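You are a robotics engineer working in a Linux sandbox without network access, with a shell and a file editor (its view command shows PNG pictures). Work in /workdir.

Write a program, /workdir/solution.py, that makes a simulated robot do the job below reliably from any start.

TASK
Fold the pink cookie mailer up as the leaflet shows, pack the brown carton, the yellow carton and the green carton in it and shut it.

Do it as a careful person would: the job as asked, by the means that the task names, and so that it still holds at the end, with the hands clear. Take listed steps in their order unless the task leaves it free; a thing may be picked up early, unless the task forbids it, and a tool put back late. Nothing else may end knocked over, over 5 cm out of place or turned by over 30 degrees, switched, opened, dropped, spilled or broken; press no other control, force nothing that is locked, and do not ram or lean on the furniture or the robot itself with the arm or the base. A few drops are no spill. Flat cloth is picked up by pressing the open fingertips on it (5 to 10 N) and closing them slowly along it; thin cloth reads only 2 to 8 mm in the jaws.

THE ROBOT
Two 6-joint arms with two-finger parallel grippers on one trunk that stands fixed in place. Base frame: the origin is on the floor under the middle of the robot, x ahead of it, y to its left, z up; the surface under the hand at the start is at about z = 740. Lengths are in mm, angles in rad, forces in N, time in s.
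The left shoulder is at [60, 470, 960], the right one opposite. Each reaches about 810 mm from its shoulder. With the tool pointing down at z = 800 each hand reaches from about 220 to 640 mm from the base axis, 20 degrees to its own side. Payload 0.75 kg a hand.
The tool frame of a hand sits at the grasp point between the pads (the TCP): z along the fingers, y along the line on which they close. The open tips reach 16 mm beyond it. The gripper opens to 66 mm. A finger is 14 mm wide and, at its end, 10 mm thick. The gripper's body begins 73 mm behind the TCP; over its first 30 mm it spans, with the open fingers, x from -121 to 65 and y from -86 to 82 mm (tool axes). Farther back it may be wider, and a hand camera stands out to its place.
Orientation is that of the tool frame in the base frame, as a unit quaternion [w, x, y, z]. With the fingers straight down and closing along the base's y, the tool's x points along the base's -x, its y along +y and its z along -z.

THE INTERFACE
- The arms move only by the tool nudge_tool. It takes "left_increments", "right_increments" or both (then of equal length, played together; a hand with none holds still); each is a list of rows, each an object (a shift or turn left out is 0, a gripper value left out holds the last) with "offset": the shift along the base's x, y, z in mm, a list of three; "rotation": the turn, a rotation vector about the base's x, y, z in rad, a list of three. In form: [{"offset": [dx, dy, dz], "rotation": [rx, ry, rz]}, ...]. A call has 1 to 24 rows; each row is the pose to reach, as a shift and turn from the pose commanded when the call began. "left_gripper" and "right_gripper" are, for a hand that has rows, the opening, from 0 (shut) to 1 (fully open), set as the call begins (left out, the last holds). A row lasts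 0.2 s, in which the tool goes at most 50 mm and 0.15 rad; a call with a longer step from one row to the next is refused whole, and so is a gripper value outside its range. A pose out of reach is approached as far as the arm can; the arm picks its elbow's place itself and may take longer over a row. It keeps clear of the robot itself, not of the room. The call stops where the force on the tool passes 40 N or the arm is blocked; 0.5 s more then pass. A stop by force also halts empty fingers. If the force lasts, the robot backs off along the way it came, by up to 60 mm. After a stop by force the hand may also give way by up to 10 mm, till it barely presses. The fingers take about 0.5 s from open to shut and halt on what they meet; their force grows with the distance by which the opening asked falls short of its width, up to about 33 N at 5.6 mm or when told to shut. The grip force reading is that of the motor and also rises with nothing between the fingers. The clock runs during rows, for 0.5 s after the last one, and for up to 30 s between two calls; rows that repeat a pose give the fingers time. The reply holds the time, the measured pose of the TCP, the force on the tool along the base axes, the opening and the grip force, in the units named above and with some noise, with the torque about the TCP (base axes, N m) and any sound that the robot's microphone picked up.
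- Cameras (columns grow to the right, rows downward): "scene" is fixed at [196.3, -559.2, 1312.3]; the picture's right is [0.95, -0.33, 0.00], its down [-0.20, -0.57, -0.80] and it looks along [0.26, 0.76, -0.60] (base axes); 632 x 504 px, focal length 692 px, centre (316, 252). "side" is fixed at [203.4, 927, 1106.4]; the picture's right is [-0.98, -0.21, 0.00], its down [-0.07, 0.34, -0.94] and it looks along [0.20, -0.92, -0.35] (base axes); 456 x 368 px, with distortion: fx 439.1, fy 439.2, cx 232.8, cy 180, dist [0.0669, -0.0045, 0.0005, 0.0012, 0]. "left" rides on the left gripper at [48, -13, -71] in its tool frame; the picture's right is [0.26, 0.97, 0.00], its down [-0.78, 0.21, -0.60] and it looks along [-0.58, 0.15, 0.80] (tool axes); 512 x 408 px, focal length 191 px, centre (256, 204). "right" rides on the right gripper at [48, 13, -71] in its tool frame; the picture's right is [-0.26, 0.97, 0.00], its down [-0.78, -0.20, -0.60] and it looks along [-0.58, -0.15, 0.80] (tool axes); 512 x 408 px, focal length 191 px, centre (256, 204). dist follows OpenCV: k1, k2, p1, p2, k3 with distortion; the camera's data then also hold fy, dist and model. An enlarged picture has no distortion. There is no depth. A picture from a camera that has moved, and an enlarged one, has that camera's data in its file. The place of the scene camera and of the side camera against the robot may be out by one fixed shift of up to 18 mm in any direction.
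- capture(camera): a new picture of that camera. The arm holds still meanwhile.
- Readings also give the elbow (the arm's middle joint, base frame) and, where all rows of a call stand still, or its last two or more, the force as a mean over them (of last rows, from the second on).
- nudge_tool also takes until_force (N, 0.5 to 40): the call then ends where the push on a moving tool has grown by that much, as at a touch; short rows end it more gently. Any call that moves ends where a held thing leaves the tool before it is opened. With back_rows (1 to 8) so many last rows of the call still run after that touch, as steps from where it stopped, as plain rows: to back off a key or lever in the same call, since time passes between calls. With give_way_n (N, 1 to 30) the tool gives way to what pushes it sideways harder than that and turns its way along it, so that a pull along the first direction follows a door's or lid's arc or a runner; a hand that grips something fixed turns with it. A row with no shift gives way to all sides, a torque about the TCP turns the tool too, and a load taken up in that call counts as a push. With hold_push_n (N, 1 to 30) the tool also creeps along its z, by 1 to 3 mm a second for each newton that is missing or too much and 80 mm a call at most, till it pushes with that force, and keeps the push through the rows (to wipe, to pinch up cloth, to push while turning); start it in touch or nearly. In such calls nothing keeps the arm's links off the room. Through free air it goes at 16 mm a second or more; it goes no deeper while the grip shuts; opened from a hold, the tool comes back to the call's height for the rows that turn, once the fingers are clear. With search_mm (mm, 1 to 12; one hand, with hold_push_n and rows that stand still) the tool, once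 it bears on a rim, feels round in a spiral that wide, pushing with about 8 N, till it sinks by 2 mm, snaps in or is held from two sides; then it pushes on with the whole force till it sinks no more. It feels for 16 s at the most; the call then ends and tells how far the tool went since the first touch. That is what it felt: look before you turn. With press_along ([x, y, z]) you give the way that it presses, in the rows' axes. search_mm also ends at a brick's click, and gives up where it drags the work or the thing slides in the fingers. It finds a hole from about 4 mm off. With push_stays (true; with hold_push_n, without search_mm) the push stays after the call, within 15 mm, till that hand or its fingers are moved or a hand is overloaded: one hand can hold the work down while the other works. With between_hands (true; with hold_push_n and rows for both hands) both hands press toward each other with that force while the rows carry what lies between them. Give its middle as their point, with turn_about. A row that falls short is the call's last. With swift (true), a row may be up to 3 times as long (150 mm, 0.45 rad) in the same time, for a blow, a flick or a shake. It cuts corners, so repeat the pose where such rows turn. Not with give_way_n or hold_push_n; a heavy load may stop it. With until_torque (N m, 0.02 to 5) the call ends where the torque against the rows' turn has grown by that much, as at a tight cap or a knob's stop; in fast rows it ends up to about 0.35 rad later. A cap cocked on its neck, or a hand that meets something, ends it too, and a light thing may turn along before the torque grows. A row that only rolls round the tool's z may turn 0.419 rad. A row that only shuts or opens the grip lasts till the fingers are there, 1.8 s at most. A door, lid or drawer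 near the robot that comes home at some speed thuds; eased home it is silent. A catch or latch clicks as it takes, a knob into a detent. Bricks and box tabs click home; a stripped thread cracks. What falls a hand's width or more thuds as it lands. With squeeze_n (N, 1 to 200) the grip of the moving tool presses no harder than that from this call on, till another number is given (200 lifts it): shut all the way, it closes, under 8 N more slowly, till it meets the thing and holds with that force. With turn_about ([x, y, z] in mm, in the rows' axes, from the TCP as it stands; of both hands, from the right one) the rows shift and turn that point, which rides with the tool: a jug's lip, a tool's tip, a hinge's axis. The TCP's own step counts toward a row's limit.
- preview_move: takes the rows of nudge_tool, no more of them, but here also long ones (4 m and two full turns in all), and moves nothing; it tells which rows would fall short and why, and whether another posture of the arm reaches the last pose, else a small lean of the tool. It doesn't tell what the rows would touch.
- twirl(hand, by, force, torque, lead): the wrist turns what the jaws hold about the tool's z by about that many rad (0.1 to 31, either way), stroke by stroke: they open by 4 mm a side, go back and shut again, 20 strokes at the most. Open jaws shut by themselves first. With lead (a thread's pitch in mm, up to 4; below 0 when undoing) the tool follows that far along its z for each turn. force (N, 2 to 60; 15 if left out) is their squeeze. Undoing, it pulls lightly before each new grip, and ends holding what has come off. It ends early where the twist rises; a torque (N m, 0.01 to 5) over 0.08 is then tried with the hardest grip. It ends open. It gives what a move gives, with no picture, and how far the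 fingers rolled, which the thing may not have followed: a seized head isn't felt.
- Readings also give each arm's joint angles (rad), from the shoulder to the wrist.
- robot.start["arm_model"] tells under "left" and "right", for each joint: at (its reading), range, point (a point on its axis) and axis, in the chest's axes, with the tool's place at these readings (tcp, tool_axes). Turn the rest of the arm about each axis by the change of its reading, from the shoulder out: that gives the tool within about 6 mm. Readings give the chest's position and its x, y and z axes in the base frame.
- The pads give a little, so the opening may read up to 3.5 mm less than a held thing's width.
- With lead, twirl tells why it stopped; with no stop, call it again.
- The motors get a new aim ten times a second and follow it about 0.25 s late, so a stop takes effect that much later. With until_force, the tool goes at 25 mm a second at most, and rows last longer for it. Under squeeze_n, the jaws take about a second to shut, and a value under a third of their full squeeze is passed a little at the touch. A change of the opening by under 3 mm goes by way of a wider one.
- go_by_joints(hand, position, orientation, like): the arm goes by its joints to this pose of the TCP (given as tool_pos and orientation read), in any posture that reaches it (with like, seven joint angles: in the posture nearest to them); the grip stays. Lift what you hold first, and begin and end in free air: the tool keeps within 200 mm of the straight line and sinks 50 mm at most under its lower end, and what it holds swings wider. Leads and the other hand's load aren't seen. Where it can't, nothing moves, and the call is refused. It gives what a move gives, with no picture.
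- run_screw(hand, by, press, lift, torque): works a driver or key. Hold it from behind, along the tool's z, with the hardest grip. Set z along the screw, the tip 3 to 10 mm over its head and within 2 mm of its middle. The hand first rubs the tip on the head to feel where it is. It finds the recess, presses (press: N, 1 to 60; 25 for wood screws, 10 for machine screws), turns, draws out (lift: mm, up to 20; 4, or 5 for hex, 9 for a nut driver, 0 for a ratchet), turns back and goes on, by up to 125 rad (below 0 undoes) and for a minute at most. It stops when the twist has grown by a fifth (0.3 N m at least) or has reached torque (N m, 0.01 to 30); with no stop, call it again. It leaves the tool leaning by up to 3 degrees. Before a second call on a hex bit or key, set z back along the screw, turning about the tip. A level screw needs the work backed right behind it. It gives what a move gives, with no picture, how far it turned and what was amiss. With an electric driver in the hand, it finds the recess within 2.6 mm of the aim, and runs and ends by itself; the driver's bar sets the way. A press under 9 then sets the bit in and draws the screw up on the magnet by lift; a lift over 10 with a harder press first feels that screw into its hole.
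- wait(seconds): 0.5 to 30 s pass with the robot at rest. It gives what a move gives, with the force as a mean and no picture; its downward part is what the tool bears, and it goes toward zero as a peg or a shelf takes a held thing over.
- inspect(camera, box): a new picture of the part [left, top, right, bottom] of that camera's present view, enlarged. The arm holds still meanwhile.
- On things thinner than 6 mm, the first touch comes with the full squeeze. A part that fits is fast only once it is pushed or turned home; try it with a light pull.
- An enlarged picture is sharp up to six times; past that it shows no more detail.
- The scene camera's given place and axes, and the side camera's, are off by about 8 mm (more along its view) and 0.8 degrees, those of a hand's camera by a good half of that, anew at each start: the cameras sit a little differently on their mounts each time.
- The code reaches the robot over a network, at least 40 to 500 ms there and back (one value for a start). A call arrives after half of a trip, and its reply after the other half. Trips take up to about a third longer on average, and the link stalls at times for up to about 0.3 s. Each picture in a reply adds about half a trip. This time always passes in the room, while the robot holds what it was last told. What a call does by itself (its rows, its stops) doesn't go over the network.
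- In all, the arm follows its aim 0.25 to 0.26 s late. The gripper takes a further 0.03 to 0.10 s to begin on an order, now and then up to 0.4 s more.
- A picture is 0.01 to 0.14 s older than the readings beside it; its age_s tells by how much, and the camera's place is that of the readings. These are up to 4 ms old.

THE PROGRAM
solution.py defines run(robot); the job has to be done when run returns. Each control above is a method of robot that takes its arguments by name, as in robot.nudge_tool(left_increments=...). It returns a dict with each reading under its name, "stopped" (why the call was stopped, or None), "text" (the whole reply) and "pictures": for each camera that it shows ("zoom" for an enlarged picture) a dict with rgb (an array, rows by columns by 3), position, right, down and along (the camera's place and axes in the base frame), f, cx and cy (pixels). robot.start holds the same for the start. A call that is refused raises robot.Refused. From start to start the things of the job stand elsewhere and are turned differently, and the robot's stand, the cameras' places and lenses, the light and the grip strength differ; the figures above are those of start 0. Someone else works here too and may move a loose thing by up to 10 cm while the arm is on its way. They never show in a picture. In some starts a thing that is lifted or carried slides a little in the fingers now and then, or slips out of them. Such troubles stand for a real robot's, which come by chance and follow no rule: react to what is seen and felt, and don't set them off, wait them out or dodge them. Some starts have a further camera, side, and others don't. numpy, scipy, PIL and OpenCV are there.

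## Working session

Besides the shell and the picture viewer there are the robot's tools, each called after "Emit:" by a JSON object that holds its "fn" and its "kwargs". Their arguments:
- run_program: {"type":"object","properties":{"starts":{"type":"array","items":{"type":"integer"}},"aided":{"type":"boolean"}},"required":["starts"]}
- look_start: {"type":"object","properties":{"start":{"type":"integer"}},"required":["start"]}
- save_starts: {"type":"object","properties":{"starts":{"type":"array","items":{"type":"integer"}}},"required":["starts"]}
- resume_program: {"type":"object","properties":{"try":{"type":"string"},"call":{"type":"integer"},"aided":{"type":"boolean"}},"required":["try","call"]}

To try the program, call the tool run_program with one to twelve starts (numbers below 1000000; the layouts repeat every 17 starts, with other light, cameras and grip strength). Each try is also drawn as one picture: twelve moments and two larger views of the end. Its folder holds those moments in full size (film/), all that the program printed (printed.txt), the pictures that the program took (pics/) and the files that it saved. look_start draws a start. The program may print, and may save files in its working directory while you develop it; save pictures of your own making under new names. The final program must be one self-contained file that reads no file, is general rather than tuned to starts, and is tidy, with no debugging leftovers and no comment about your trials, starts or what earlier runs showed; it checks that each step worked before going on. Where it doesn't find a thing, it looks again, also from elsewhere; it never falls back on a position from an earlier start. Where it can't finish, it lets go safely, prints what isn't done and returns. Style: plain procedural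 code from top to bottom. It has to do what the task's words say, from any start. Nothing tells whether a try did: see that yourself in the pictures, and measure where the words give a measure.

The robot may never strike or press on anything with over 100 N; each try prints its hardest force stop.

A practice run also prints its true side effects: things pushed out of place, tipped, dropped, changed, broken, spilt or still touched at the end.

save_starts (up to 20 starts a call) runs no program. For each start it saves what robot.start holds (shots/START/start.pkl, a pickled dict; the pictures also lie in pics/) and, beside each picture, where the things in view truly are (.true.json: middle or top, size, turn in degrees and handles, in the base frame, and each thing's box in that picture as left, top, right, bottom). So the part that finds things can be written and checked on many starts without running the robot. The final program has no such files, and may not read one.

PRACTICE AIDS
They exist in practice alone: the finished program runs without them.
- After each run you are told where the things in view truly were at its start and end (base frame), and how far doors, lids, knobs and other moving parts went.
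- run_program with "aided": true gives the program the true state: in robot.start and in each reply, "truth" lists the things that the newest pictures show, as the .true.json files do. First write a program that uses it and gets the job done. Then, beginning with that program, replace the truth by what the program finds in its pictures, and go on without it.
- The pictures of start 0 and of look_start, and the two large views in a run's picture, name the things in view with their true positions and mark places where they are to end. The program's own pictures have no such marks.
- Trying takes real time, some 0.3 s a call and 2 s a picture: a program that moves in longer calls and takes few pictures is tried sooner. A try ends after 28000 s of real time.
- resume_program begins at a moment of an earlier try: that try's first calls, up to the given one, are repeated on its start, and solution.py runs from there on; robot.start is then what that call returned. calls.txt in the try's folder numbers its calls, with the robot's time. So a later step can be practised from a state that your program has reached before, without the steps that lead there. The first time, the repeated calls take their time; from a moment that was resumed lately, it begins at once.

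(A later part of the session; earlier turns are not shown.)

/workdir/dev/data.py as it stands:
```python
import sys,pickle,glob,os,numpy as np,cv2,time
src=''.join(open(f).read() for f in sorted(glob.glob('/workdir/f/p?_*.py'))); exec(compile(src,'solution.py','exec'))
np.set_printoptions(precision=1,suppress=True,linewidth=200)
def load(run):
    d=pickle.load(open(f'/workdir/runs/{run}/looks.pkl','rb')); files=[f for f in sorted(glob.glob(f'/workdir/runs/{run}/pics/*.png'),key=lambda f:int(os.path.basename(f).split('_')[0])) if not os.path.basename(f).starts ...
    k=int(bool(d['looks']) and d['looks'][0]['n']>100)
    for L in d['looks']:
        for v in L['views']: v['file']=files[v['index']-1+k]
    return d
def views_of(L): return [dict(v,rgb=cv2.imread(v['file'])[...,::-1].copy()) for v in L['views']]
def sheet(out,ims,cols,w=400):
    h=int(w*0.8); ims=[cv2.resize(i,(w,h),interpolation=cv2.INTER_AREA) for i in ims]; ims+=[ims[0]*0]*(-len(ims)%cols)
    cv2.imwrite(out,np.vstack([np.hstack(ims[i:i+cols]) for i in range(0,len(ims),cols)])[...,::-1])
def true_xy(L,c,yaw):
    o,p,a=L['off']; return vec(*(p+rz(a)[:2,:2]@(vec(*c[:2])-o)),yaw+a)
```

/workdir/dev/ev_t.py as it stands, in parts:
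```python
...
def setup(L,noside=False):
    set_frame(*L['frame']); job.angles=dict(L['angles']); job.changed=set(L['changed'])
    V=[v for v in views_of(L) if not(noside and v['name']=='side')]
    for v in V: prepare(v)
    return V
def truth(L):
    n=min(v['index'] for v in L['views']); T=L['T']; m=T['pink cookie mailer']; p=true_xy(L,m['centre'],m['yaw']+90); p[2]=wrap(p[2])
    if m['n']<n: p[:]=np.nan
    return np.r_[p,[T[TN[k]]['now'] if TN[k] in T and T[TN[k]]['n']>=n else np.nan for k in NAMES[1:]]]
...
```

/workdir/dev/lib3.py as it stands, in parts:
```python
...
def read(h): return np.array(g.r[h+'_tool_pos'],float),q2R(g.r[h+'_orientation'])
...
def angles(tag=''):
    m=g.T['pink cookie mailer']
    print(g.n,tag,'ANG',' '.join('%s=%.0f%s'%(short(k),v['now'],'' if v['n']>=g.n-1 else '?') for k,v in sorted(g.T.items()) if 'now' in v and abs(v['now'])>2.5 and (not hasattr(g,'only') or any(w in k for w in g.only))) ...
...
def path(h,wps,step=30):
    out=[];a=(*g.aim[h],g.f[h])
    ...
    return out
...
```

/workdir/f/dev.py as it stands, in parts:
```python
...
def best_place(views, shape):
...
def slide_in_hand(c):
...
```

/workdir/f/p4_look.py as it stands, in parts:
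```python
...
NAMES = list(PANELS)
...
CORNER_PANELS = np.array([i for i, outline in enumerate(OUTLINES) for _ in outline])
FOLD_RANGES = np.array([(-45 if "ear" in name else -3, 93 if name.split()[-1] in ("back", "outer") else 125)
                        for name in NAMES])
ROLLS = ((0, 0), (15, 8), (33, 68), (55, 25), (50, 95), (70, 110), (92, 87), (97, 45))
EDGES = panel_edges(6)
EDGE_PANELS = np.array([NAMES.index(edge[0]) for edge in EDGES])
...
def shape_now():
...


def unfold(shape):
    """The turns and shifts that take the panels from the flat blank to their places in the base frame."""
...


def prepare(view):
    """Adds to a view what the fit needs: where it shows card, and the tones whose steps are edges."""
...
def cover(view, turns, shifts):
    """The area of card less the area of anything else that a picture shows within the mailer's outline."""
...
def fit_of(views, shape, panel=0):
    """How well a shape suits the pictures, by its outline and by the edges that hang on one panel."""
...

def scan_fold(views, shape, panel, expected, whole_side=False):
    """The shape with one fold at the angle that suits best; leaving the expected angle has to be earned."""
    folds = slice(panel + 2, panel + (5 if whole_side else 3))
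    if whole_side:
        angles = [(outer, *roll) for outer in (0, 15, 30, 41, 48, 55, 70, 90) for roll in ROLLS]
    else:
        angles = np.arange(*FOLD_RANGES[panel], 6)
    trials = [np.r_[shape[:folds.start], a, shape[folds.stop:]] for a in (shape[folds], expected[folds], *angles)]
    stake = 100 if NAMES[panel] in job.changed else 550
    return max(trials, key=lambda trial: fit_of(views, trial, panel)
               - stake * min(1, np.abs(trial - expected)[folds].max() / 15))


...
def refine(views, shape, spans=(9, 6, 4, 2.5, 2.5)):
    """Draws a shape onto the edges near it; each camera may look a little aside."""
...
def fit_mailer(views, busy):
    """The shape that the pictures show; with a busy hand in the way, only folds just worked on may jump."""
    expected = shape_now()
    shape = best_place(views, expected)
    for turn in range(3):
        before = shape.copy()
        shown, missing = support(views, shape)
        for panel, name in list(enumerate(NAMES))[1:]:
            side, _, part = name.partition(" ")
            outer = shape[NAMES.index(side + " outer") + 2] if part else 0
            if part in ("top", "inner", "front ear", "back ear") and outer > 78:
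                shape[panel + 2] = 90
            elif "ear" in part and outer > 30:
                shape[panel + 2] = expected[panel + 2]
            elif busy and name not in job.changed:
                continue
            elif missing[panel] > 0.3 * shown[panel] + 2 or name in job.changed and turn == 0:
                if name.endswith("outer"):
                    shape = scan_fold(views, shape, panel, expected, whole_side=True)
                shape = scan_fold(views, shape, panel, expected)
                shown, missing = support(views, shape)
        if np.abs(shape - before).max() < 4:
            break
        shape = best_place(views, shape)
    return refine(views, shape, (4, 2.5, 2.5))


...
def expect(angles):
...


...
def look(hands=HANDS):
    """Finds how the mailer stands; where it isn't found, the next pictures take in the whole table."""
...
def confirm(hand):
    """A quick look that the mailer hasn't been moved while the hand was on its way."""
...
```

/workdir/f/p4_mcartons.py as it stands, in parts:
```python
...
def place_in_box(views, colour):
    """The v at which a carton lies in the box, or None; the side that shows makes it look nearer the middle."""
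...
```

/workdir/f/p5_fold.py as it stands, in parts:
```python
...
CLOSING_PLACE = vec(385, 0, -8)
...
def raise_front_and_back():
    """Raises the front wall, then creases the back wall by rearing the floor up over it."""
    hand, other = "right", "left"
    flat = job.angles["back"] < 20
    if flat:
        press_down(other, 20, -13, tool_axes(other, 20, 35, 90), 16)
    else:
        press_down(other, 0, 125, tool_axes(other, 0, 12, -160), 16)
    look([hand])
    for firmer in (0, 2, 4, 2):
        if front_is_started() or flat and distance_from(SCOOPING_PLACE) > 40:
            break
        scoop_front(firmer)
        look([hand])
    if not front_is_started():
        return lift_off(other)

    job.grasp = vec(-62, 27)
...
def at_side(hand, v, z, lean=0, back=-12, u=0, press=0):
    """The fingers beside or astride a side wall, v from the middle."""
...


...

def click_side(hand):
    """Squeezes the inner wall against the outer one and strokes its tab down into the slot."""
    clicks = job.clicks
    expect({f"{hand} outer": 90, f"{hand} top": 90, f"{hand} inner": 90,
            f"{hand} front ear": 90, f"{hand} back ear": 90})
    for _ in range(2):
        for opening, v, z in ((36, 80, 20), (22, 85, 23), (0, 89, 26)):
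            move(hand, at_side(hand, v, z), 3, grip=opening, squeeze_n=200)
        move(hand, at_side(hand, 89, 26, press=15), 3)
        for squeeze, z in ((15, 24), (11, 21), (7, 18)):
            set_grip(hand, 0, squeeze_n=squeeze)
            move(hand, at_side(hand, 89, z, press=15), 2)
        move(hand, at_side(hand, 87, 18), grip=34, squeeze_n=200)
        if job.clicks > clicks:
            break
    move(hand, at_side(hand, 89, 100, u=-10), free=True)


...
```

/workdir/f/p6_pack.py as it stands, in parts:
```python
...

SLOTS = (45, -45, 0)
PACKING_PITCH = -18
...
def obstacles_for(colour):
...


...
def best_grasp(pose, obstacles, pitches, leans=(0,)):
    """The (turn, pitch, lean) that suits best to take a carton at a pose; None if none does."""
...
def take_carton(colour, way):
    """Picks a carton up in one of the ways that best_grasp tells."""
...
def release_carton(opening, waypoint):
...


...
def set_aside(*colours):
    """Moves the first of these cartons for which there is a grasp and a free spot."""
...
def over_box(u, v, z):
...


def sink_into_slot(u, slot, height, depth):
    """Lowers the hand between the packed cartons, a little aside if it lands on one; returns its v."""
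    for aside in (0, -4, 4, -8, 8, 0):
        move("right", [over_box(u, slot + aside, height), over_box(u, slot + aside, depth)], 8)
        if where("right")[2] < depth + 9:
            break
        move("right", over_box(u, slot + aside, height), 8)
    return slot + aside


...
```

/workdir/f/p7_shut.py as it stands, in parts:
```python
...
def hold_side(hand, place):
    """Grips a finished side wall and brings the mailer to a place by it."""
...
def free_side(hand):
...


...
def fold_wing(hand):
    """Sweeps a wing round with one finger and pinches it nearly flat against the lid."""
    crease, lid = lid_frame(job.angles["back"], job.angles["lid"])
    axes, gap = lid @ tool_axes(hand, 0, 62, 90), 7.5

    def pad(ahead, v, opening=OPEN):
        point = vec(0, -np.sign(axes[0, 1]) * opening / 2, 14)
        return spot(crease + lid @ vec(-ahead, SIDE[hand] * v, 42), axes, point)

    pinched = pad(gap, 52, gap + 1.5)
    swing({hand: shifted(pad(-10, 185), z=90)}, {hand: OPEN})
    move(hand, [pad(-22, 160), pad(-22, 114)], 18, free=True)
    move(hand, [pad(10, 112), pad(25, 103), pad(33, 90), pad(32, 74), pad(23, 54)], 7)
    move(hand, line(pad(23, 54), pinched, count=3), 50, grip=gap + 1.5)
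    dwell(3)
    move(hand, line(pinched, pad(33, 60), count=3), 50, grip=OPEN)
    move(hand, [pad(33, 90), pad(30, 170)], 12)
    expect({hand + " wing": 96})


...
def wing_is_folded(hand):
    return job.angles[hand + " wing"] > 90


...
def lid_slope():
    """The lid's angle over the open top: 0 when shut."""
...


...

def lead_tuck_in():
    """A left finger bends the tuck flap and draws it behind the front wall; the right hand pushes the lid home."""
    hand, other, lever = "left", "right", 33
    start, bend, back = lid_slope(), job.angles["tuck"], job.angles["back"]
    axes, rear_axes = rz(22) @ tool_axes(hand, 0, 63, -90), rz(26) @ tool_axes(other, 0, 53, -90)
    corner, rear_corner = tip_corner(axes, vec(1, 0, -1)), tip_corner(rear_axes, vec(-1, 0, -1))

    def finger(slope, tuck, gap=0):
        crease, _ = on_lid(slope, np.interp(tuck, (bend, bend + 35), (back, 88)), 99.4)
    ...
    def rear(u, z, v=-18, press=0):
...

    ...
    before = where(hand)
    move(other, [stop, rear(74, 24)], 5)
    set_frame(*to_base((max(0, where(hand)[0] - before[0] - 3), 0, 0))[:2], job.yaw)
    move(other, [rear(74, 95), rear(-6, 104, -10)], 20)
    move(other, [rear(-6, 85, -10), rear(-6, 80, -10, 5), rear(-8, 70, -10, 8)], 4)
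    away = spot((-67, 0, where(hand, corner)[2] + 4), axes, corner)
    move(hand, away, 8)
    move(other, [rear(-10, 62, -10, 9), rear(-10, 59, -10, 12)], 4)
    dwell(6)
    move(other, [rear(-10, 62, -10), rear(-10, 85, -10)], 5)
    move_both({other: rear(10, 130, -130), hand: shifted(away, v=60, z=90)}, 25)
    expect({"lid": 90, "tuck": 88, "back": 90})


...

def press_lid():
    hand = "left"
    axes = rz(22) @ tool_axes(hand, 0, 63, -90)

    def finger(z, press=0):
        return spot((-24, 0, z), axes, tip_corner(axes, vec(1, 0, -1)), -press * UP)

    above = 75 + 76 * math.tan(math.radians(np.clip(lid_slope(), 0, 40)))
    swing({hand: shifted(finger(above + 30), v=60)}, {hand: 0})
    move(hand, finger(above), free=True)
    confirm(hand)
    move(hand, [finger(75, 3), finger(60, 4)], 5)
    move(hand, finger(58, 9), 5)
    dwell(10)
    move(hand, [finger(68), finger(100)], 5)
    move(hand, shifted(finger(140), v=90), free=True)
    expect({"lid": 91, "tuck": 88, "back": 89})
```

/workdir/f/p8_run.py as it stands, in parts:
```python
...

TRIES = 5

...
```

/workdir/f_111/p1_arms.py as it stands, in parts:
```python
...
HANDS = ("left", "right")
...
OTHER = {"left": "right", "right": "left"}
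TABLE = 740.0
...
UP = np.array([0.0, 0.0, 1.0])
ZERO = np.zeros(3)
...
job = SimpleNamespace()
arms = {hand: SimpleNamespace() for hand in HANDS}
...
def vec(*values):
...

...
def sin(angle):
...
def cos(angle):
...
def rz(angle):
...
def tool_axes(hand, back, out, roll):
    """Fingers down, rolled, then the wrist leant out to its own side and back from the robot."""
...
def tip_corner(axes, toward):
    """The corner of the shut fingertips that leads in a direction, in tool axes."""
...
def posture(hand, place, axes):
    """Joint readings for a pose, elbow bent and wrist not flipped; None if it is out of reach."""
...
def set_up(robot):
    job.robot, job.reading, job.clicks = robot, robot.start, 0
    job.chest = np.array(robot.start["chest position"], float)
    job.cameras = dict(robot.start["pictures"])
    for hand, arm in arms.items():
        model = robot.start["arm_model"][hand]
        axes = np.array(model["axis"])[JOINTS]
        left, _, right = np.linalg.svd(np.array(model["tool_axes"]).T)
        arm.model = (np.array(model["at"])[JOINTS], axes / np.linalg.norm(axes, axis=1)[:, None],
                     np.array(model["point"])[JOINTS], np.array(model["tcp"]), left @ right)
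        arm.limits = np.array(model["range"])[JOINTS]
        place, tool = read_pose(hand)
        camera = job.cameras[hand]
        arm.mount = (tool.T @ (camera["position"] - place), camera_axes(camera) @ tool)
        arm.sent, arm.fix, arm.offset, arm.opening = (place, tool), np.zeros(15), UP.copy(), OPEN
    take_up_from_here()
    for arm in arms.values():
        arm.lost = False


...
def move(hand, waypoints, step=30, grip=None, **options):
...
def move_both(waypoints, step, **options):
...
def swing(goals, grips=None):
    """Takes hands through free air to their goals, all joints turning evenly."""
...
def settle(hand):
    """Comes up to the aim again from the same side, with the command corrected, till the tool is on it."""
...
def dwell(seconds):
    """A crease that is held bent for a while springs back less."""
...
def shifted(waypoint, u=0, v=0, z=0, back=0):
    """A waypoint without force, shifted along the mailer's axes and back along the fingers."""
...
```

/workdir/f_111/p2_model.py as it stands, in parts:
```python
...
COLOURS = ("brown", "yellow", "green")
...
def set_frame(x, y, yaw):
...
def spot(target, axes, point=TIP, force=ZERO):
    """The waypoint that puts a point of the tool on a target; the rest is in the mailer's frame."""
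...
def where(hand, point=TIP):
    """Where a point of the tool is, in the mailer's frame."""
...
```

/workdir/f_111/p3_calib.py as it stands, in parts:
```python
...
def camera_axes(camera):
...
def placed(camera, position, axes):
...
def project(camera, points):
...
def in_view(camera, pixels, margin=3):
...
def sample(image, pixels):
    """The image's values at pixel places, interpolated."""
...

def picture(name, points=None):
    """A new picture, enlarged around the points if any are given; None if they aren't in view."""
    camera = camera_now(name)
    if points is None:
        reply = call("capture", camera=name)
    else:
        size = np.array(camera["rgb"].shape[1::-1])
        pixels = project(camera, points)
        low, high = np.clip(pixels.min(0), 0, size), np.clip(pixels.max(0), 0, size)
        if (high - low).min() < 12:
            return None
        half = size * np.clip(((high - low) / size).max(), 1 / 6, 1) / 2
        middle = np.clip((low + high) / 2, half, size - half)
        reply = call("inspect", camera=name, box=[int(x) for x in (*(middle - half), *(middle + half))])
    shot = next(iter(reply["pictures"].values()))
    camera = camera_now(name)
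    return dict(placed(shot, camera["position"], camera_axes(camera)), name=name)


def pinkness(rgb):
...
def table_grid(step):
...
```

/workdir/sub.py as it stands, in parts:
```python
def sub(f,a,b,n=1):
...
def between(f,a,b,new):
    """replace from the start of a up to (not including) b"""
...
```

```bash
cd /workdir; for r in 112_start26 111_start28 112_start21 112_start25 112_start33 111_start23 111_start17; do echo == $r; sed -n '/==== raise_front/,/==== crease_front/p' runs/$r/trace.txt | python3 -c "
import sys,re
L=sys.stdin.read().split('\n'); o=''
prev=None
for i,l in enumerate(L):
    if l.startswith('      true'): tr=l.split('true')[1]; 
    if l.startswith('      TRUE'): fr=(re.search(r'front=(\d+)',l) or [0,'0'])[1]; est=re.search(r'\[.*\]',L[i+1])[0]; print(o,'->',fr,tr,est); o=''
    if 'scoop_front' in l and 'l tip' in l and not o:
        p=re.search(r'r tip(\[.*?\]).*?F(\[.*?\])',L[i-1]); q=re.search(r'r tip(\[.*?\]).*?F(\[.*?\])',l); h=re.search(r'l tip(\[.*?\]).*?F(\[.*?\])',l)
        o=f'{p[1]} {p[2]} > {q[1]} {q[2]} L{h[1]}{h[2]}'
" | sed 's/  */ /g' | head -14; done
```

```text
== 112_start26
 -> 0 [318.8 134.9 23.6] [318.5 132.9 23.2]
[-84. -36.8 4.7] [1.5 2.6 6. ] > [-76.9 -37. 5.5] [-5.9 3.9 19.2] L[ 12.2 -16.4 6.7][ 8.9 -3.6 12.6] -> 0 [318.8 134.9 23.6] [318.9 133.7 23.6]
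[-83.9 -36.2 4.7] [ 3.7 2.3 11. ] > [-77. -37.5 4.8] [-6.4 1.6 19.7] L[ 10.8 -16.8 7.3][ 7.4 -1.9 10.8] -> 0 [320.8 135. 24.6] [321.3 133.7 24.5]
[-83.3 -36.9 5.3] [3.9 1.1 6.8] > [-76.1 -40.1 4.5] [-4.1 2.9 21. ] L[ 4.3 -15.5 6.9][ 5.8 2.4 11.5] -> 0 [328.8 137. 26.6] [328.7 135.1 26.2]
[-83.1 -36.9 5.3] [3.1 0.7 9.5] > [-76.4 -38.5 4.6] [-0.5 4.8 17.6] L[ -0.6 -14. 6.6][ 7. 0.2 12. ] -> 0 [332.8 137.1 27.6] [332.1 135. 27.2]
 -> 0 [332.8 136.1 27.6] [333.3 136.2 27.3]
 -> 0 [331.8 138.1 27.6] [332.6 135.9 27.3]
[-83.5 -37.3 5.4] [ 2.2 -0. 10.9] > [-78. -37.6 4.7] [-4. 4.3 21.5] L[ 12.2 -15.8 7.2][ 9.5 -2.8 13. ] -> 0 [330.8 135.1 27.6] [329.9 134. 27.4]
[-83.3 -36.9 5.7] [3.1 1. 8.4] > [-76.5 -37.6 5.1] [-7.1 3.5 16.2] L[ 12.7 -16.7 7.5][ 8. -3.4 11.2] -> 0 [332.8 136.1 28.6] [332.4 134.3 28.4]
[-82.3 -36.6 6.1] [2.3 0.1 9.8] > [-71.4 -42.9 5.8] [-0.9 -1.3 -0.2] L[ 6.5 -16. 9. ][-0.2 0.5 1.3] -> 0 [348.8 136.3 31.6] [348.5 135.7 30.7]
 -> 0 [318.8 134.9 26.6] [318.5 134. 25.7]
 -> 0 [317.8 135.9 25.6] [317.9 134.2 25.6]
[-83.7 -37.3 5.3] [0.4 1.9 7.9] > [-77.5 -38.5 5. ] [-3.3 4.2 22.6] L[ 9.7 -15.4 6.3][ 9.9 0.1 14.2] -> 3 [318.8 135.9 26.6] [319.1 134.5 26.7]
[-83.6 -36.2 9.1] [-4.3 -2.9 2.1] > [-76.7 -37.4 7.1] [-12.5 -2.2 3.1] L[ 9.2 -16.8 7.2][ 8.1 -4.6 8.9] -> 51 [321.8 138. 28.6] [321.8 136.9 28.1]
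== 111_start28
 -> 0 [332.1 138.3 20.7] [330.7 137.4 21.1]
[-82.6 -36.3 5. ] [3.5 1.4 8.5] > [-76.6 -37.9 5.3] [-2.5 5. 18.8] L[ 9.2 -17.8 6.9][ 9.1 2.2 15.9] -> 0 [332.1 138.3 20.7] [330.7 137.4 21.5]
[-83.1 -36.4 5.4] [ 5.6 2.2 11.6] > [-75.6 -37.2 5.7] [-4.1 4.4 19.3] L[ 8.7 -17.9 6.6][10.7 -2.7 12.2] -> 0 [333. 137.3 21.7] [330.3 137.3 22.2]
[-83.2 -36.6 5.3] [2.1 0.2 8.5] > [-75.8 -38.1 4.7] [-2.5 4.6 20.3] L[ 7.3 -17.8 6.4][10.3 -3.9 11.7] -> 0 [334. 136.3 22.7] [331.9 136.3 22.9]
 -> 0 [335. 136.3 22.7] [334.7 138. 22.7]
 -> 0 [335. 137.3 22.7] [333.5 136.1 22.9]
[-84.9 -36.2 5.4] [0.5 0.3 7.9] > [-77.3 -38. 4.9] [-3.6 3.6 20. ] L[ 13. -14.1 6.8][12.3 -2.3 13.8] -> 0 [332. 135.3 22.7] [329.8 135.1 23.1]
[-85. -36.8 5. ] [-1.4 -1. 7.4] > [-76.7 -37.7 5.2] [-0.8 3.7 21.5] L[ 13.8 -15.3 6.6][ 7.9 -2.5 13. ] -> 0 [333. 135.3 22.7] [331.9 135. 23.8]
[-84. -37. 5.] [0.4 1.4 9.3] > [-76.8 -37.7 5.4] [-2. 4.6 18.6] L[ 12.1 -14.7 7. ][ 9.1 -5.1 12.9] -> 0 [334. 135.3 23.7] [332.6 135.7 24.5]
 -> 0 [335. 135.3 23.7] [334.5 136. 24.5]
 -> 0 [334. 136.3 23.7] [332.6 135.2 24.6]
[-84.3 -37.5 4.5] [ 4.3 1.7 11.7] > [-77.3 -38.6 5.2] [-6.2 1.6 18.3] L[ 12.7 -15.6 6.4][11.6 -3.7 14.5] -> 9 [332. 135.3 23.7] [330.7 134.8 24.8]
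[-83.2 -35.9 9.5] [-4.7 -3. 1.4] > [-75.3 -37.3 7.8] [-9.6 -2.2 2.6] L[ 14.6 -17. 7.5][ 9.8 -4.6 10.6] -> 49 [335. 135.3 27.7] [333.1 133.7 27.8]
 -> 108 [289.5 26.5 -13.3] [291.6 27.9 -12.5]
== 112_start21
 -> 0 [321.1 136.1 21.6] [320.7 136.5 21.8]
[-84. -37.9 4.8] [0.5 0. 8.5] > [-76.9 -38.4 4.8] [-3.3 4.8 18.2] L[ 10.3 -16.4 7.3][ 9. -1.4 12.9] -> 8 [322.1 136.1 22.6] [320.9 136.3 22.1]
[-83.5 -35.8 9. ] [-3.1 -2.2 2.6] > [-75.5 -36.6 7.6] [-13. -2.7 3.3] L[ 10. -16.7 7.9][ 8.4 -4.4 10.5] -> 48 [327.1 135.1 26.6] [324.9 135.9 26.7]
 -> 109 [292.3 21.8 -13.4] [292.6 24.5 -13.2]
 -> 40 [390.3 21.8 6.6] [389.6 21.2 6.1]
== 112_start25
 -> 0 [321.5 134.8 25. ] [321.2 135.1 24.8]
[-82.8 -37.6 5. ] [1.6 0.9 5. ] > [-79.4 -36.7 4.1] [-6.4 1.9 18.1] L[ 11.4 -15.3 7.2][ 8.2 -3.7 15. ] -> 54 [323.5 135.8 26. ] [323.5 137.4 26.9]
 -> 107 [292.4 24.3 -14. ] [296.5 22.8 -13.7]
 -> 35 [392.4 23.5 5. ] [394.7 24.8 5.2]
== 112_start33
 -> 0 [321.5 133.6 24.6] [321.6 134.9 24.3]
[-83.7 -36.4 4.2] [ 4. 0.7 10.7] > [-78.2 -37.8 2.3] [-5.9 2.1 22.7] L[ 8.4 -16.4 7.4][ 6.7 0.3 15.3] -> 8 [323.5 133.7 25.6] [322.5 137. 25.2]
[-83.1 -34.5 8.1] [-2.4 -1.8 1.8] > [-77.6 -38. 6.1] [-14.5 -4.9 3.3] L[ 7.6 -19.3 8. ][ 8.4 -1.1 13.2] -> 51 [324.5 133.7 26.6] [324.3 136.6 26.4]
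 -> 107 [290.7 20.3 -12.4] [292.6 20.9 -13.2]
 -> 35 [391.6 24.3 5.6] [391.4 26.4 5.3]
== 111_start23
 -> 0 [322.4 133.2 22.5] [322.4 131.7 22.3]
[-84.1 -36.8 5.3] [2.2 1.7 8.2] > [-77. -38.2 5.3] [-8.3 -0.5 19.8] L[ 10.6 -16.9 7.6][10.3 -2.7 16.1] -> 19 [323.4 133.2 22.5] [322.6 132.9 22.3]
[-79.8 -35.2 13.7] [-4.6 -3.6 2.3] > [-74.3 -37.8 11.1] [-14.6 -4.6 4.3] L[ 10.2 -18.1 7.5][ 8.8 -3.5 11.4] -> 49 [326.4 133.2 26.5] [325.3 133.1 26.3]
 -> 108 [290.5 25.5 -13.5] [292.8 23.9 -13.3]
 -> 36 [394.5 22.6 7.5] [395.5 24.6 7.4]
== 111_start17
 -> 0 [316.8 148.3 23.3] [314.7 147.9 23.5]
[-84.3 -36.3 4.9] [ 1.7 1.7 10. ] > [-76.9 -38. 4.5] [-1.6 6.3 19.1] L[ 11.6 -17.6 6.2][ 8.8 -0.5 15.1] -> 5 [317.8 147.3 24.3] [314.7 146.9 24.1]
[-83.4 -35.9 9.6] [-4.4 -3.8 2.4] > [-74.6 -38.4 6.8] [-13. -3.2 2.9] L[ 11.3 -18.2 6.9][ 8.9 -5.6 9.7] -> 51 [319.8 147.3 26.3] [316.8 147.7 25.7]
 -> 108 [292.5 25.2 -12.7] [293.9 26.5 -13.2]
 -> 38 [392.5 20.8 5.3] [391.5 20.3 5.2]
```

```bash
cd /workdir; cat > dev/ev_box.py <<'E'
exec(open('/workdir/dev/data.py').read())
rows=[]
for r in sorted(os.path.basename(x) for x in glob.glob('/workdir/runs/'+sys.argv[1])):
    try: d=load(r)
    except Exception: continue
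    o=''
    for L in d['looks']:
        if L['kind']!='track' or not L['step'].startswith('pack') or 'look_after' not in L['caller']: continue
        T=L['T'];m=T['pink cookie mailer']; set_frame(*true_xy(L,m['centre'],m['yaw']+90))
        views=[v for v in views_of(L) if v['name'] in HANDS]
        job.angles=dict(L['angles'])
        for v in views: prepare(v)
        sh=refine(views,shape_now()); set_frame(*sh[:3])
        a=np.radians(m['yaw']+90);R=np.array([[np.cos(a),np.sin(a)],[-np.sin(a),np.cos(a)]])
        for c in COLOURS:
            t=T[c+' carton'];p=R@(np.array(t['centre'][:2])-m['centre'][:2]); inside=abs(p[1])<90 and abs(p[0])<50
            e=place_in_box(views,c)
            if inside and e is not None: rows.append((p[1],e)); o+=f' {p[1]:.0f}:{e-p[1]:+.0f}'
            elif inside or e is not None: o+=f' {c}?{p[1]:.0f}:{e}'
        o+=' |'
    print(r[3:],o)
a=np.array(rows); print(np.polyfit(a[:,0],a[:,1],1),np.std(a[:,1]-a[:,0]))
E
time python3 dev/ev_box.py '11[12]_*'
```

```text
_start17  45:+1 | 43:-2 -46:-5 | 41:+2 -48:-12 -6:+2 |
_start18  43:+2 | 42:-0 -43:-12 | 46:-1 -49:-7 -1:-1 |
_start19  42:-2 | 41:-3 -45:-12 | 55:-7 -46:-12 3:-2 |
_start20  40:+3 | 38:-2 -42:-7 | 38:+11 -47:-7 -7:+4 |
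_start23  44:-1 | 43:-1 -46:-12 | 42:+5 -61:-0 -7:-4 |
_start24  43:+1 | 42:-7 -39:-13 | 46:+2 -47:-10 1:-4 |
_start27  46:+0 | 50:-5 -34:-8 | 50:-4 -34:-9 | 53:+4 -33:-6 17:-0 |
_start28  44:+1 | 44:+0 | 43:-8 -43:-12 | 41:+6 -65:-0 -7:-6 |
_start21  42:+2 | 41:-5 -44:-11 | 56:+3 -63:-1 -2:-4 |
_start22 
_start25  43:+2 | 44:-2 -38:-9 | 59:-0 -58:-3 2:-0 |
_start26  47:-0 | 45:-17 -44:-8 | 63:-8 -48:-7 3:+0 |
_start30  42:-1 | 39:-0 -47:-11 | 39:-1 -47:-11 | 53:-5 -63:-3 -5:-3 |
_start31  43:+3 | 42:-5 -45:-10 | 56:-2 -58:-1 -1:-3 |
_start32 
_start33  35:+2 | 34:-1 -44:-1 | 55:-5 -46:-13 -2:+3 |
[ 1.1 -3.8] 5.191267539128337
real	0m35.130s
user	0m32.009s
sys	0m3.351s
```

```bash
cd /workdir; cp -r f f_112; cat sub.py; python3 - <<'E'
from sub import *
# white balance
sub('p3_calib.py','''def picture(name, points=None):''','''def white_balance(camera):
    """The gains that make the table grey in a camera's pictures."""
    pixels = project(camera, table_grid(8)[15:130, 36:76]).reshape(-1, 2)
    pixels = pixels[in_view(camera, pixels)]
    if len(pixels) < 100:
        return np.ones(3)
    colours, pink = sample(camera["rgb"], pixels), sample(pinkness(camera["rgb"]), pixels)
    lit = colours.mean(1) > 0.5 * np.percentile(colours.mean(1), 90)
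    plain = pink <= max(np.percentile(pink[lit], 95) - 0.05, np.percentile(pink[lit], 10))
    table = np.median(colours[lit & plain], 0)
    return table.mean() / table


def picture(name, points=None):''')
sub('p3_calib.py','''    return dict(placed(shot, camera["position"], camera_axes(camera)), name=name)''','''    rgb = np.clip(shot["rgb"] * camera["gains"], 0, 255).astype(np.uint8)
    return dict(placed(shot, camera["position"], camera_axes(camera)), name=name, rgb=rgb)''')
sub('p1_arms.py','''    job.cameras = dict(robot.start["pictures"])''','''    job.cameras = {name: dict(shot, gains=white_balance(shot)) for name, shot in robot.start["pictures"].items()}''')
# lid scan
between('p4_look.py','def scan_fold','    trials = [np.r_[shape[:folds.start]','''def scan_fold(views, shape, panel, expected, angles):
    """The shape with a run of folds at the angles that suit best; leaving the expected ones has to be earned."""
    folds = slice(panel + 2, panel + 2 + len(angles[0]))
''')
sub('p4_look.py','''                    shape = scan_fold(views, shape, panel, expected, whole_side=True)
                shape = scan_fold(views, shape, panel, expected)''','''                    shape = scan_fold(views, shape, panel, expected, SIDE_STATES)
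                if name == "lid" and job.lowered:
                    shape = scan_fold(views, shape, panel, expected, LID_STATES)
                shape = scan_fold(views, shape, panel, expected, np.arange(*FOLD_RANGES[panel], 6)[:, None])''')
sub('p4_look.py','''FOLD_RANGES = np.array([(-45 if "ear" in name else -3, 93 if name.split()[-1] in ("back", "outer") else 125)
                        for name in NAMES])
ROLLS = ((0, 0), (15, 8), (33, 68), (55, 25), (50, 95), (70, 110), (92, 87), (97, 45))
''','''FOLD_RANGES = np.array([(-45 if "ear" in name else -3, 93 if name.split()[-1] in ("back", "lid", "outer") else 125)
                        for name in NAMES])
ROLLS = ((0, 0), (15, 8), (33, 68), (55, 25), (50, 95), (70, 110), (92, 87), (97, 45))
SIDE_STATES = [(outer, *roll) for outer in (0, 15, 30, 41, 48, 55, 70, 90) for roll in ROLLS]
LID_STATES = ([(lid, 88 + (90 - lid) * k) for lid in range(60, 91, 5) for k in (0.45, 0.75)]
              + [(lid, tuck) for lid in range(10, 61, 5) for tuck in (56, 67)])
''')
E
grep -n "def scan_fold" -A12 f/p4_look.py; cat dev/ev_t.py
```

```text
def sub(f,a,b,n=1):
    f='/workdir/f/'+f if '/' not in f else f
    s=open(f).read(); assert s.count(a)>=1,(f,a); assert n==0 or s.count(a)==1,('many',f,a); open(f,'w').write(s.replace(a,b))
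def between(f,a,b,new):
    """replace from the start of a up to (not including) b"""
    f='/workdir/f/'+f; s=open(f).read(); i=s.index(a); j=s.index(b,i+1) if b else len(s); open(f,'w').write(s[:i]+new+s[j:])
142:def scan_fold(views, shape, panel, expected, angles):
143-    """The shape with a run of folds at the angles that suit best; leaving the expected ones has to be earned."""
144-    folds = slice(panel + 2, panel + 2 + len(angles[0]))
145-    trials = [np.r_[shape[:folds.start], a, shape[folds.stop:]] for a in (shape[folds], expected[folds], *angles)]
146-    stake = 100 if NAMES[panel] in job.changed else 550
147-    return max(trials, key=lambda trial: fit_of(views, trial, panel)
148-               - stake * min(1, np.abs(trial - expected)[folds].max() / 15))
149-
150-
151-def support(views, shape):
152-    """For each panel: how many points of its edges and of those that hang on it do show, and how many don't."""
153-    turns, shifts = unfold(shape)
154-    shown, missing = np.zeros((2, len(NAMES)))
import os; os.environ['OMP_NUM_THREADS']=os.environ['OPENBLAS_NUM_THREADS']='1'
import sys; sys.path.insert(0,'/workdir/dev')
from data import *
cv2.setNumThreads(1)
TN={'front':'front wall','back':'back wall','lid':'lid','tuck':'tuck flap'}
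for h in HANDS: TN.update({f'{h} {a}':f'{h} {b}' for a,b in (('front ear','front ear'),('back ear','back ear'),('wing','lid wing'),('outer','outer wall'),('top','wall top'),('inner','inner wall'))})
def short(k): return ''.join(w[0] for w in k.split()) if ' ' in k else k
def setup(L,noside=False):
    set_frame(*L['frame']); job.angles=dict(L['angles']); job.changed=set(L['changed'])
    V=[v for v in views_of(L) if not(noside and v['name']=='side')]
    for v in V: prepare(v)
    return V
def truth(L):
    n=min(v['index'] for v in L['views']); T=L['T']; m=T['pink cookie mailer']; p=true_xy(L,m['centre'],m['yaw']+90); p[2]=wrap(p[2])
    if m['n']<n: p[:]=np.nan
    return np.r_[p,[T[TN[k]]['now'] if TN[k] in T and T[TN[k]]['n']>=n else np.nan for k in NAMES[1:]]]
def draw(V,shape):
    ims=[]; turns,shifts=unfold(shape)
    for v in V:
        im=cv2.resize(v['rgb'],None,fx=2,fy=2); _,_,px,nm=edges_in_sight(v,turns,shifts,EDGE_PANELS>=0)
        if len(px):
            o,s=edge_matches(v,px,nm,2.5)
            for p,k in zip(px,s): cv2.circle(im,tuple((2*p).astype(int)),3,(0,255,0) if k>0 else (0,0,255) if k<0 else (255,255,0),-1)
        ims.append(im)
    return ims
def one(a):
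    run,i,L,noside=a; V=setup(L,noside); t=time.time(); s=fit_mailer(V); return run,L['n'],L['step'],len(V),s,truth(L),time.time()-t,shape_now()
if __name__=='__main__':
    from multiprocessing import Pool
    noside='ns' in sys.argv; runs=[os.path.basename(r) for a in sys.argv[1:] if a!='ns' for r in sorted(glob.glob('/workdir/runs/'+a))]
    jobs=[(run,i,L,noside) for run in runs for i,L in enumerate(load(run)['looks']) if L['kind']=='track' and not L['quick']]
    R=Pool(2).map(one,jobs,1); pickle.dump(R,open('/tmp/R.pkl','wb')); E=[]
    for run in runs:
        Q=[r for r in R if r[0]==run]; med=np.nanmedian([r[4][:3]-r[5][:3] for r in Q],0)
        for _,n,step,k,s,t,dt,pr in Q:
            e=s-t; e[:3]-=med; E.append(e); lim=np.r_[5,5,2,np.full(len(NAMES)-1,9)]
            bad=[f"{short((['x','y','yaw']+NAMES[1:])[j])} {s[j]:.0f}/{t[j]:.0f}" for j in np.where(np.abs(e)>lim)[0]]
            bad+=[f"{short(NAMES[j-2])}? {s[j]:.0f}<-{pr[j]:.0f}" for j in range(3,len(s)) if np.isnan(t[j]) and abs(s[j]-pr[j])>12]
            if bad: print(run[-2:],n,step[:12],k,', '.join(bad))
        print(run,len(Q),'bias',med,'time %.1f'%np.mean([r[6] for r in Q]))
    print('p90',dict(zip(map(short,['x','y','yaw']+NAMES[1:]),np.nanpercentile(np.abs(E),90,axis=0).round(1).tolist())))
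```

```bash
cd /workdir; cat > dev/ev_lid.py <<'E'
import sys; sys.path.insert(0,'/workdir/dev')
from ev_t import *
import data
def one(a):
    run,L=a; out=[]
    for noside in (False,True):
      for exp in ((90,88),(66,104)):
        V=setup(L,noside); job.lowered=True
        if L['step']!='lower_lid': job.angles.update(lid=exp[0],tuck=exp[1]); job.changed|={'lid','tuck'}
        t=time.time(); s=fit_mailer(V,False); tr=truth(L); out.append('%3.0f/%3.0f/%3.0f'%tuple(s[4:7]))
    return f"{run[3:]} {L['n']} {L['step'][:8]} true %3.0f/%3.0f/%3.0f  "%tuple(tr[4:7])+'  '.join(out)+f' {time.time()-t:.1f}s'
if __name__=='__main__':
    from multiprocessing import Pool
    jobs=[(os.path.basename(r),L) for r in sorted(glob.glob('/workdir/runs/'+sys.argv[1])) for L in load(os.path.basename(r))['looks'] if L['kind']=='track' and L['step'] in('lead_tuck_in','press_lid')]
    for x in Pool(2).map(one,jobs,1): print(x)
E
time python3 dev/ev_lid.py '11[12]_*'
```

```text
_start17 608 lead_tuc true nan/ 30/ 66   92/ 29/ 68   92/ 29/ 68   93/ 27/ 66   93/ 27/ 67 1.6s
_start17 629 lead_tuc true nan/ 34/ 66   93/ 32/ 65   93/ 32/ 64   93/ 31/ 66   93/ 31/ 66 2.2s
_start17 650 lead_tuc true nan/ 35/ 68   93/ 32/ 66   93/ 32/ 66   93/ 31/ 66   74/ 64/ 42 3.1s
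_start18 608 lead_tuc true nan/ 66/100   92/ 65/101   92/ 64/103   91/ 64/102   91/ 65/101 1.6s
_start18 621 press_li true nan/ 91/nan   91/ 92/ 83   91/ 92/ 83   91/ 92/ 84   91/ 92/ 83 2.4s
_start19 612 lead_tuc true nan/ 34/ 65   93/ 33/ 66   93/ 32/ 67   90/ 39/ 57   93/ 29/ 72 7.9s
_start19 635 lead_tuc true nan/ 35/ 66   93/ 33/ 69   93/ 33/ 69   93/ 33/ 65   93/ 33/ 64 3.2s
_start19 658 lead_tuc true nan/ 36/ 66   93/ 34/ 69   92/ 34/ 69   93/ 34/ 62   93/ 34/ 62 2.9s
_start20 614 lead_tuc true nan/ 66/ 99   91/ 66/ 98   91/ 66/ 98   91/ 66/ 98   91/ 66/101 4.5s
_start20 627 press_li true nan/ 91/nan   91/ 91/ 84   91/ 90/ 84   92/ 90/ 84   92/ 90/ 84 2.9s
_start23 615 lead_tuc true nan/ 34/ 65   92/ 34/ 63   92/ 34/ 63   93/ 33/ 63   93/ 33/ 63 2.6s
_start23 637 lead_tuc true nan/ 36/ 67   93/ 35/ 64   92/ 35/ 65   93/ 34/ 65   93/ 34/ 65 3.2s
_start23 660 lead_tuc true nan/ 36/ 68   93/ 34/ 62   93/ 34/ 63   93/ 33/ 72   93/ 32/ 72 6.8s
_start24 593 lead_tuc true nan/ 34/ 64   92/ 34/ 65   92/ 34/ 65   91/ 34/ 64   91/ 34/ 64 2.7s
_start24 614 lead_tuc true nan/ 36/ 66   92/ 36/ 66   92/ 36/ 66   92/ 36/ 65   92/ 36/ 65 2.5s
_start24 635 lead_tuc true nan/ 37/ 67   92/ 37/ 67   92/ 37/ 67   92/ 37/ 66   92/ 37/ 66 2.5s
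_start27 631 lead_tuc true nan/ 66/100   92/ 66/103   92/ 66/103   91/ 66/ 99   91/ 66/103 2.0s
_start27 644 press_li true nan/ 91/nan   92/ 91/ 84   92/ 91/ 84   91/ 91/ 84   91/ 91/ 84 2.5s
_start28 723 lead_tuc true nan/ 33/ 66   90/ 35/ 63   91/ 35/ 64   91/ 35/ 63   92/ 32/ 74 1.8s
_start28 744 lead_tuc true nan/ 34/ 68   92/ 34/ 68   92/ 34/ 68   91/ 36/ 66   91/ 35/ 66 2.1s
_start28 765 lead_tuc true nan/ 36/ 69   92/ 34/ 69   92/ 34/ 70   91/ 35/ 74   91/ 35/ 74 3.9s
_start21 626 lead_tuc true nan/ 71/104   92/ 89/ 85   92/ 71/105   91/ 90/ 84   92/ 71/105 2.0s
_start25 636 lead_tuc true nan/ 69/104   91/ 70/101   91/ 69/104   91/ 70/ 94   91/ 70/ 94 3.1s
_start26 810 lead_tuc true nan/ 73/101   92/ 74/113   91/ 73/103   91/ 89/ 84   91/ 93/ 83 3.3s
_start26 824 press_li true nan/ 91/nan   92/ 91/ 84   92/ 91/ 84   92/ 91/ 85   92/ 91/ 85 2.2s
_start30 672 lead_tuc true nan/ 41/ 65   93/ 38/ 65   93/ 38/ 65   93/ 39/ 59   93/ 39/ 59 2.3s
_start30 712 lead_tuc true nan/ 66/ 99   92/ 65/ 98   93/ 64/ 99   93/ 64/ 99   93/ 62/ 99 2.1s
_start31 647 lead_tuc true nan/ 70/103   91/ 91/ 85   92/ 70/ 96   91/ 91/ 84   91/ 69/108 1.2s
_start33 693 lead_tuc true nan/ 41/ 64   91/ 40/ 67   92/ 40/ 67   92/ 41/ 56   92/ 41/ 56 5.3s
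_start33 735 lead_tuc true nan/ 91/nan   92/ 91/ 84   92/ 93/ 83   91/ 91/ 84   91/ 89/ 85 3.4s
real	3m18.172s
user	6m4.762s
sys	0m1.589s
```

```bash
cd /workdir; cat > dev/ev_lid2.py <<'E'
import sys; sys.path.insert(0,'/workdir/dev')
from ev_t import *
for r in sorted(glob.glob('/workdir/runs/'+sys.argv[1])):
    for L in load(os.path.basename(r))['looks']:
        if L['kind']=='track' and L['step'] in('lead_tuck_in','press_lid'):
            tr=truth(L)
            if tr[5]<60: continue
            V=setup(L,True); job.angles.update(lid=90,tuck=88,back=91); sh=best_place(V,shape_now()); o=[]
            for lid in (90,85,80,75,70,65):
                s=sh.copy(); s[4]=91; s[5]=lid; s[6]=88+(90-lid)*0.7; c=[cover(v,*unfold(s)) for v in V]; o.append((*c,fit_of(V,s,3)-sum(c)))
            o=np.array(o); o-=o[0]
            print(r[-2:],'true',tr[5],'cover',o[1:,:-1].sum(1).round(),'per cam @75',o[3,:-1].round(),'edges',o[1:,-1].round())
E
time python3 dev/ev_lid2.py '11[12]_*'
```

```text
18 true 65.7 cover [   6.  334.  873. 1410. 1984.] per cam @75 [436. 437.  -0.] edges [ -959. -2891. -2966. -2126.  1548.]
18 true 91.3 cover [    0.    -2.  -485.  -944. -1561.] per cam @75 [-171. -315.    1.] edges [-3220. -4268. -6723. -6818. -6403.]
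20 true 65.7 cover [  10.  608. 1508. 2523. 2988.] per cam @75 [540. 502. 466.] edges [-1232. -1607.  -209.  1809.  2547.]
20 true 91.3 cover [   22.   327.   -32.  -748. -1530.] per cam @75 [ 155.  -39. -148.] edges [-1295. -3420. -5310. -5120. -5706.]
27 true 65.6 cover [   6.  430. 1290. 2264. 2927.] per cam @75 [391. 558. 341.] edges [-2466. -3042. -2929. -1531.  1769.]
27 true 91.3 cover [    0.  -248. -1097. -1948. -2855.] per cam @75 [-340. -409. -347.] edges [-3449. -5870. -7627. -7402. -8363.]
21 true 70.8 cover [  -6.  372. 1173. 1791.  935.] per cam @75 [406. 415. 353.] edges [-1304. -2997. -2573.   481. -3076.]
25 true 68.9 cover [  -2.  384. 1128. 1896. 1753.] per cam @75 [504. 449. 175.] edges [  335. -2663. -2984.  1941. -1300.]
26 true 73.2 cover [   0.  235.  929.  484. -401.] per cam @75 [268. 263. 398.] edges [-2406. -3330.  -998. -3882. -6125.]
26 true 91.3 cover [    0.  -316. -1047. -1762. -2538.] per cam @75 [-365. -262. -420.] edges [-4444. -6673. -9150. -8435. -7848.]
30 true 65.8 cover [  16.  518. 1469. 2397. 2790.] per cam @75 [396. 542. 531.] edges [-1056. -1664. -1432.  1477.  1622.]
31 true 70.1 cover [   6.  223.  815. 1514.  789.] per cam @75 [276. 202. 337.] edges [ -328. -4095. -4906.  1101. -3660.]
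33 true 91.4 cover [    0.  -154.  -579. -1235. -1761.] per cam @75 [-408.  197. -369.] edges [-3822. -3515. -5958. -6171. -4812.]
real	0m11.059s
user	0m10.139s
sys	0m0.243s
```

```bash
cd /workdir; python3 - <<'E'
from sub import *
sub('p4_look.py','for lid in range(60, 91, 5) for k in (0.45, 0.75)]','for lid in range(60, 91, 2) for k in (0.5, 0.75)]')
sub('p6_pack.py','SLOTS = (45, -45, 0)','SLOTS = ((45, 42), (-10, 1), (-47, -41))    # v at which a carton goes in, and v at which it is let go')
between('p6_pack.py','def sink_into_slot',None,'''def sink_into_box(u, v, depth):
    """Lowers the held carton beside the packed ones, a little aside if it lands on one."""
    for aside in (0, -5, 5, -10, 10, 0):
        move("right", [over_box(u, v + aside, 56), over_box(u, v + aside, depth)], 8)
        if where("right")[2] < max(depth + 5, 40):
            break
        move("right", over_box(u, v + aside, 56), 8)


def pack(colour):
    """Packs the cartons close together, which leaves room for the lid's wings along the side walls."""
    def clearance(slot):
        return min([abs(slot[1] - taken) for taken in job.packed.values()] + [24])

    hand, (entry, end) = "right", max(SLOTS, key=clearance)
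    way = best_grasp(job.cartons[colour], obstacles_for(colour), [PACKING_PITCH])
    if not way:
        return set_aside(colour)
    q = posture(hand, *over_box(4, entry, 28)[:2])
    if q is None or q[1] > 1.18:
        hold_side("left", CLOSING_PLACE)
        return free_side("left")

    take_carton(colour, way)
    place, axes, _ = arms[hand].aim
    move(hand, (vec(place[0], min(place[1], job.origin[1] - 280), TABLE + 100), axes, ZERO), 25)
    swing({hand: over_box(4, -280, 105)})
    move(hand, over_box(4, entry, 100), 25)
    look(["left"])
    u, depth = np.clip(1 - slide_in_hand(colour), -12, 9), 38 if job.packed else 27
    move(hand, over_box(u, entry, 84), 10, free=True)
    settle(hand)
    sink_into_box(u, entry, depth)
    move(hand, [over_box(u, end, depth), over_box(u, end, depth - 2)], 3)
    release_carton(45, arms[hand].aim)
    move(hand, over_box(u, end, 70), 10)
    move(hand, [over_box(4, end, 115), over_box(4, -200, 150)], 25, free=True)
''')
sub('p7_shut.py','tool_axes(hand, 0, 62, 90), 7.5','tool_axes(hand, 0, 62, 90), 10')
sub('p7_shut.py','expect({hand + " wing": 96})','expect({hand + " wing": 95})')
sub('p7_shut.py','return job.angles[hand + " wing"] > 90','return job.angles[hand + " wing"] > 89')
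sub('p7_shut.py','''    dwell(6)
    move(other, [rear(-10, 62, -10), rear(-10, 85, -10)], 5)
    move_both({other: rear(10, 130, -130), hand: shifted(away, v=60, z=90)}, 25)
    expect({"lid": 90, "tuck": 88, "back": 90})
''','''    dwell(6)
    expect_lid_at(where(other, rear_corner))
    move(other, [rear(-10, 62, -10), rear(-10, 85, -10)], 5)
    move_both({other: rear(10, 130, -130), hand: shifted(away, v=60, z=90)}, 25)
''')
sub('p7_shut.py','''def lead_tuck_in():''','''def expect_lid_at(point):
    """Expects the lid to stay as far down as a finger has pressed it."""
    slope = np.clip(math.degrees(math.atan2(point[2] - 62, 51.4 - point[0])), 0, 30)
    expect({"back": 90, "lid": 90 - slope, "tuck": 88 + 0.7 * slope})


def lead_tuck_in():''')
between('p7_shut.py','def press_lid',None,'''def press_lid():
    hand = "left"
    axes = rz(22) @ tool_axes(hand, 0, 63, -90)
    corner = tip_corner(axes, vec(1, 0, -1))

    def finger(z, press=0):
        return spot((-24, 0, z), axes, corner, -press * UP)

    above = 75 + 76 * math.tan(math.radians(np.clip(lid_slope(), 0, 40)))
    swing({hand: shifted(finger(above + 30), v=60)}, {hand: 0})
    move(hand, finger(above), free=True)
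    confirm(hand)
    move(hand, [finger(75, 3), finger(60, 4)], 5)
    move(hand, finger(58, 9), 5)
    dwell(10)
    expect_lid_at(where(hand, corner))
    move(hand, [finger(68), finger(100)], 5)
    move(hand, shifted(finger(140), v=90), free=True)
''')
# rocking
sub('p5_fold.py','''def click_side(hand):''','''def rock(hand):
    """Rocks the wall that a hand holds to and fro, so that its ear sinks and the inner wall comes free."""
    place, axes, force = arms[hand].aim
    move(hand, [(place + job.axes @ vec(u, 0, 0), axes, force) for u in (-8, 4, 0)], 2)


def click_side(hand):''')
sub('p5_fold.py','''    for _ in range(2):
        for opening, v, z in''','''    for attempts in range(3):
        for opening, v, z in''')
sub('p5_fold.py','''            move(hand, at_side(hand, 89, z, press=15), 2)
''','''            move(hand, at_side(hand, 89, z, press=15), 2)
            if attempts and job.clicks == clicks:
                rock(OTHER[hand])
''')
sub('p5_fold.py','for firmer in (0, 2, 4, 2):','for firmer in (0, 1, 0, 2):')
sub('p8_run.py','TRIES = 5','TRIES = 7')
E
grep -n "u, depth" f/p6_pack.py; grep -n "'right_back_wall'\|VISION and" f/dev.py | cut -c1-150; cat dev/chk.py
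```

```text
148:    u, depth = np.clip(1 - slide_in_hand(colour), -12, 9), 38 if job.packed else 27
31:        if not VISION and names[0].split(':')[0] in ('click_side', 'press_side', 'roll_side', 'roll_side_again') and D.step.startswith('shut_side')
37:        if not VISION and names[0].split(':')[0] in ('right_back_wall',):
72:            if not VISION and norm(d[:2]) + 2 * abs(d[2]) > 20: set_frame(*p); bad.append('FIX')
76:                if not VISION and abs(job.angles[k] - D.T[t]['now']) > 15: job.angles[k] = D.T[t]['now']; bad.append('FIX')
import dis,builtins,types,sys
src=open('/workdir/solution.py').read(); code=compile(src,'solution.py','exec'); ns={}; exec(code,ns)
def walk(c):
    for i in dis.get_instructions(c):
        if i.opname=='LOAD_GLOBAL' and i.argval not in ns and not hasattr(builtins,i.argval): print('UNDEFINED',i.argval,'in',c.co_name)
    for k in c.co_consts:
        if isinstance(k,types.CodeType): walk(k)
walk(code)
```

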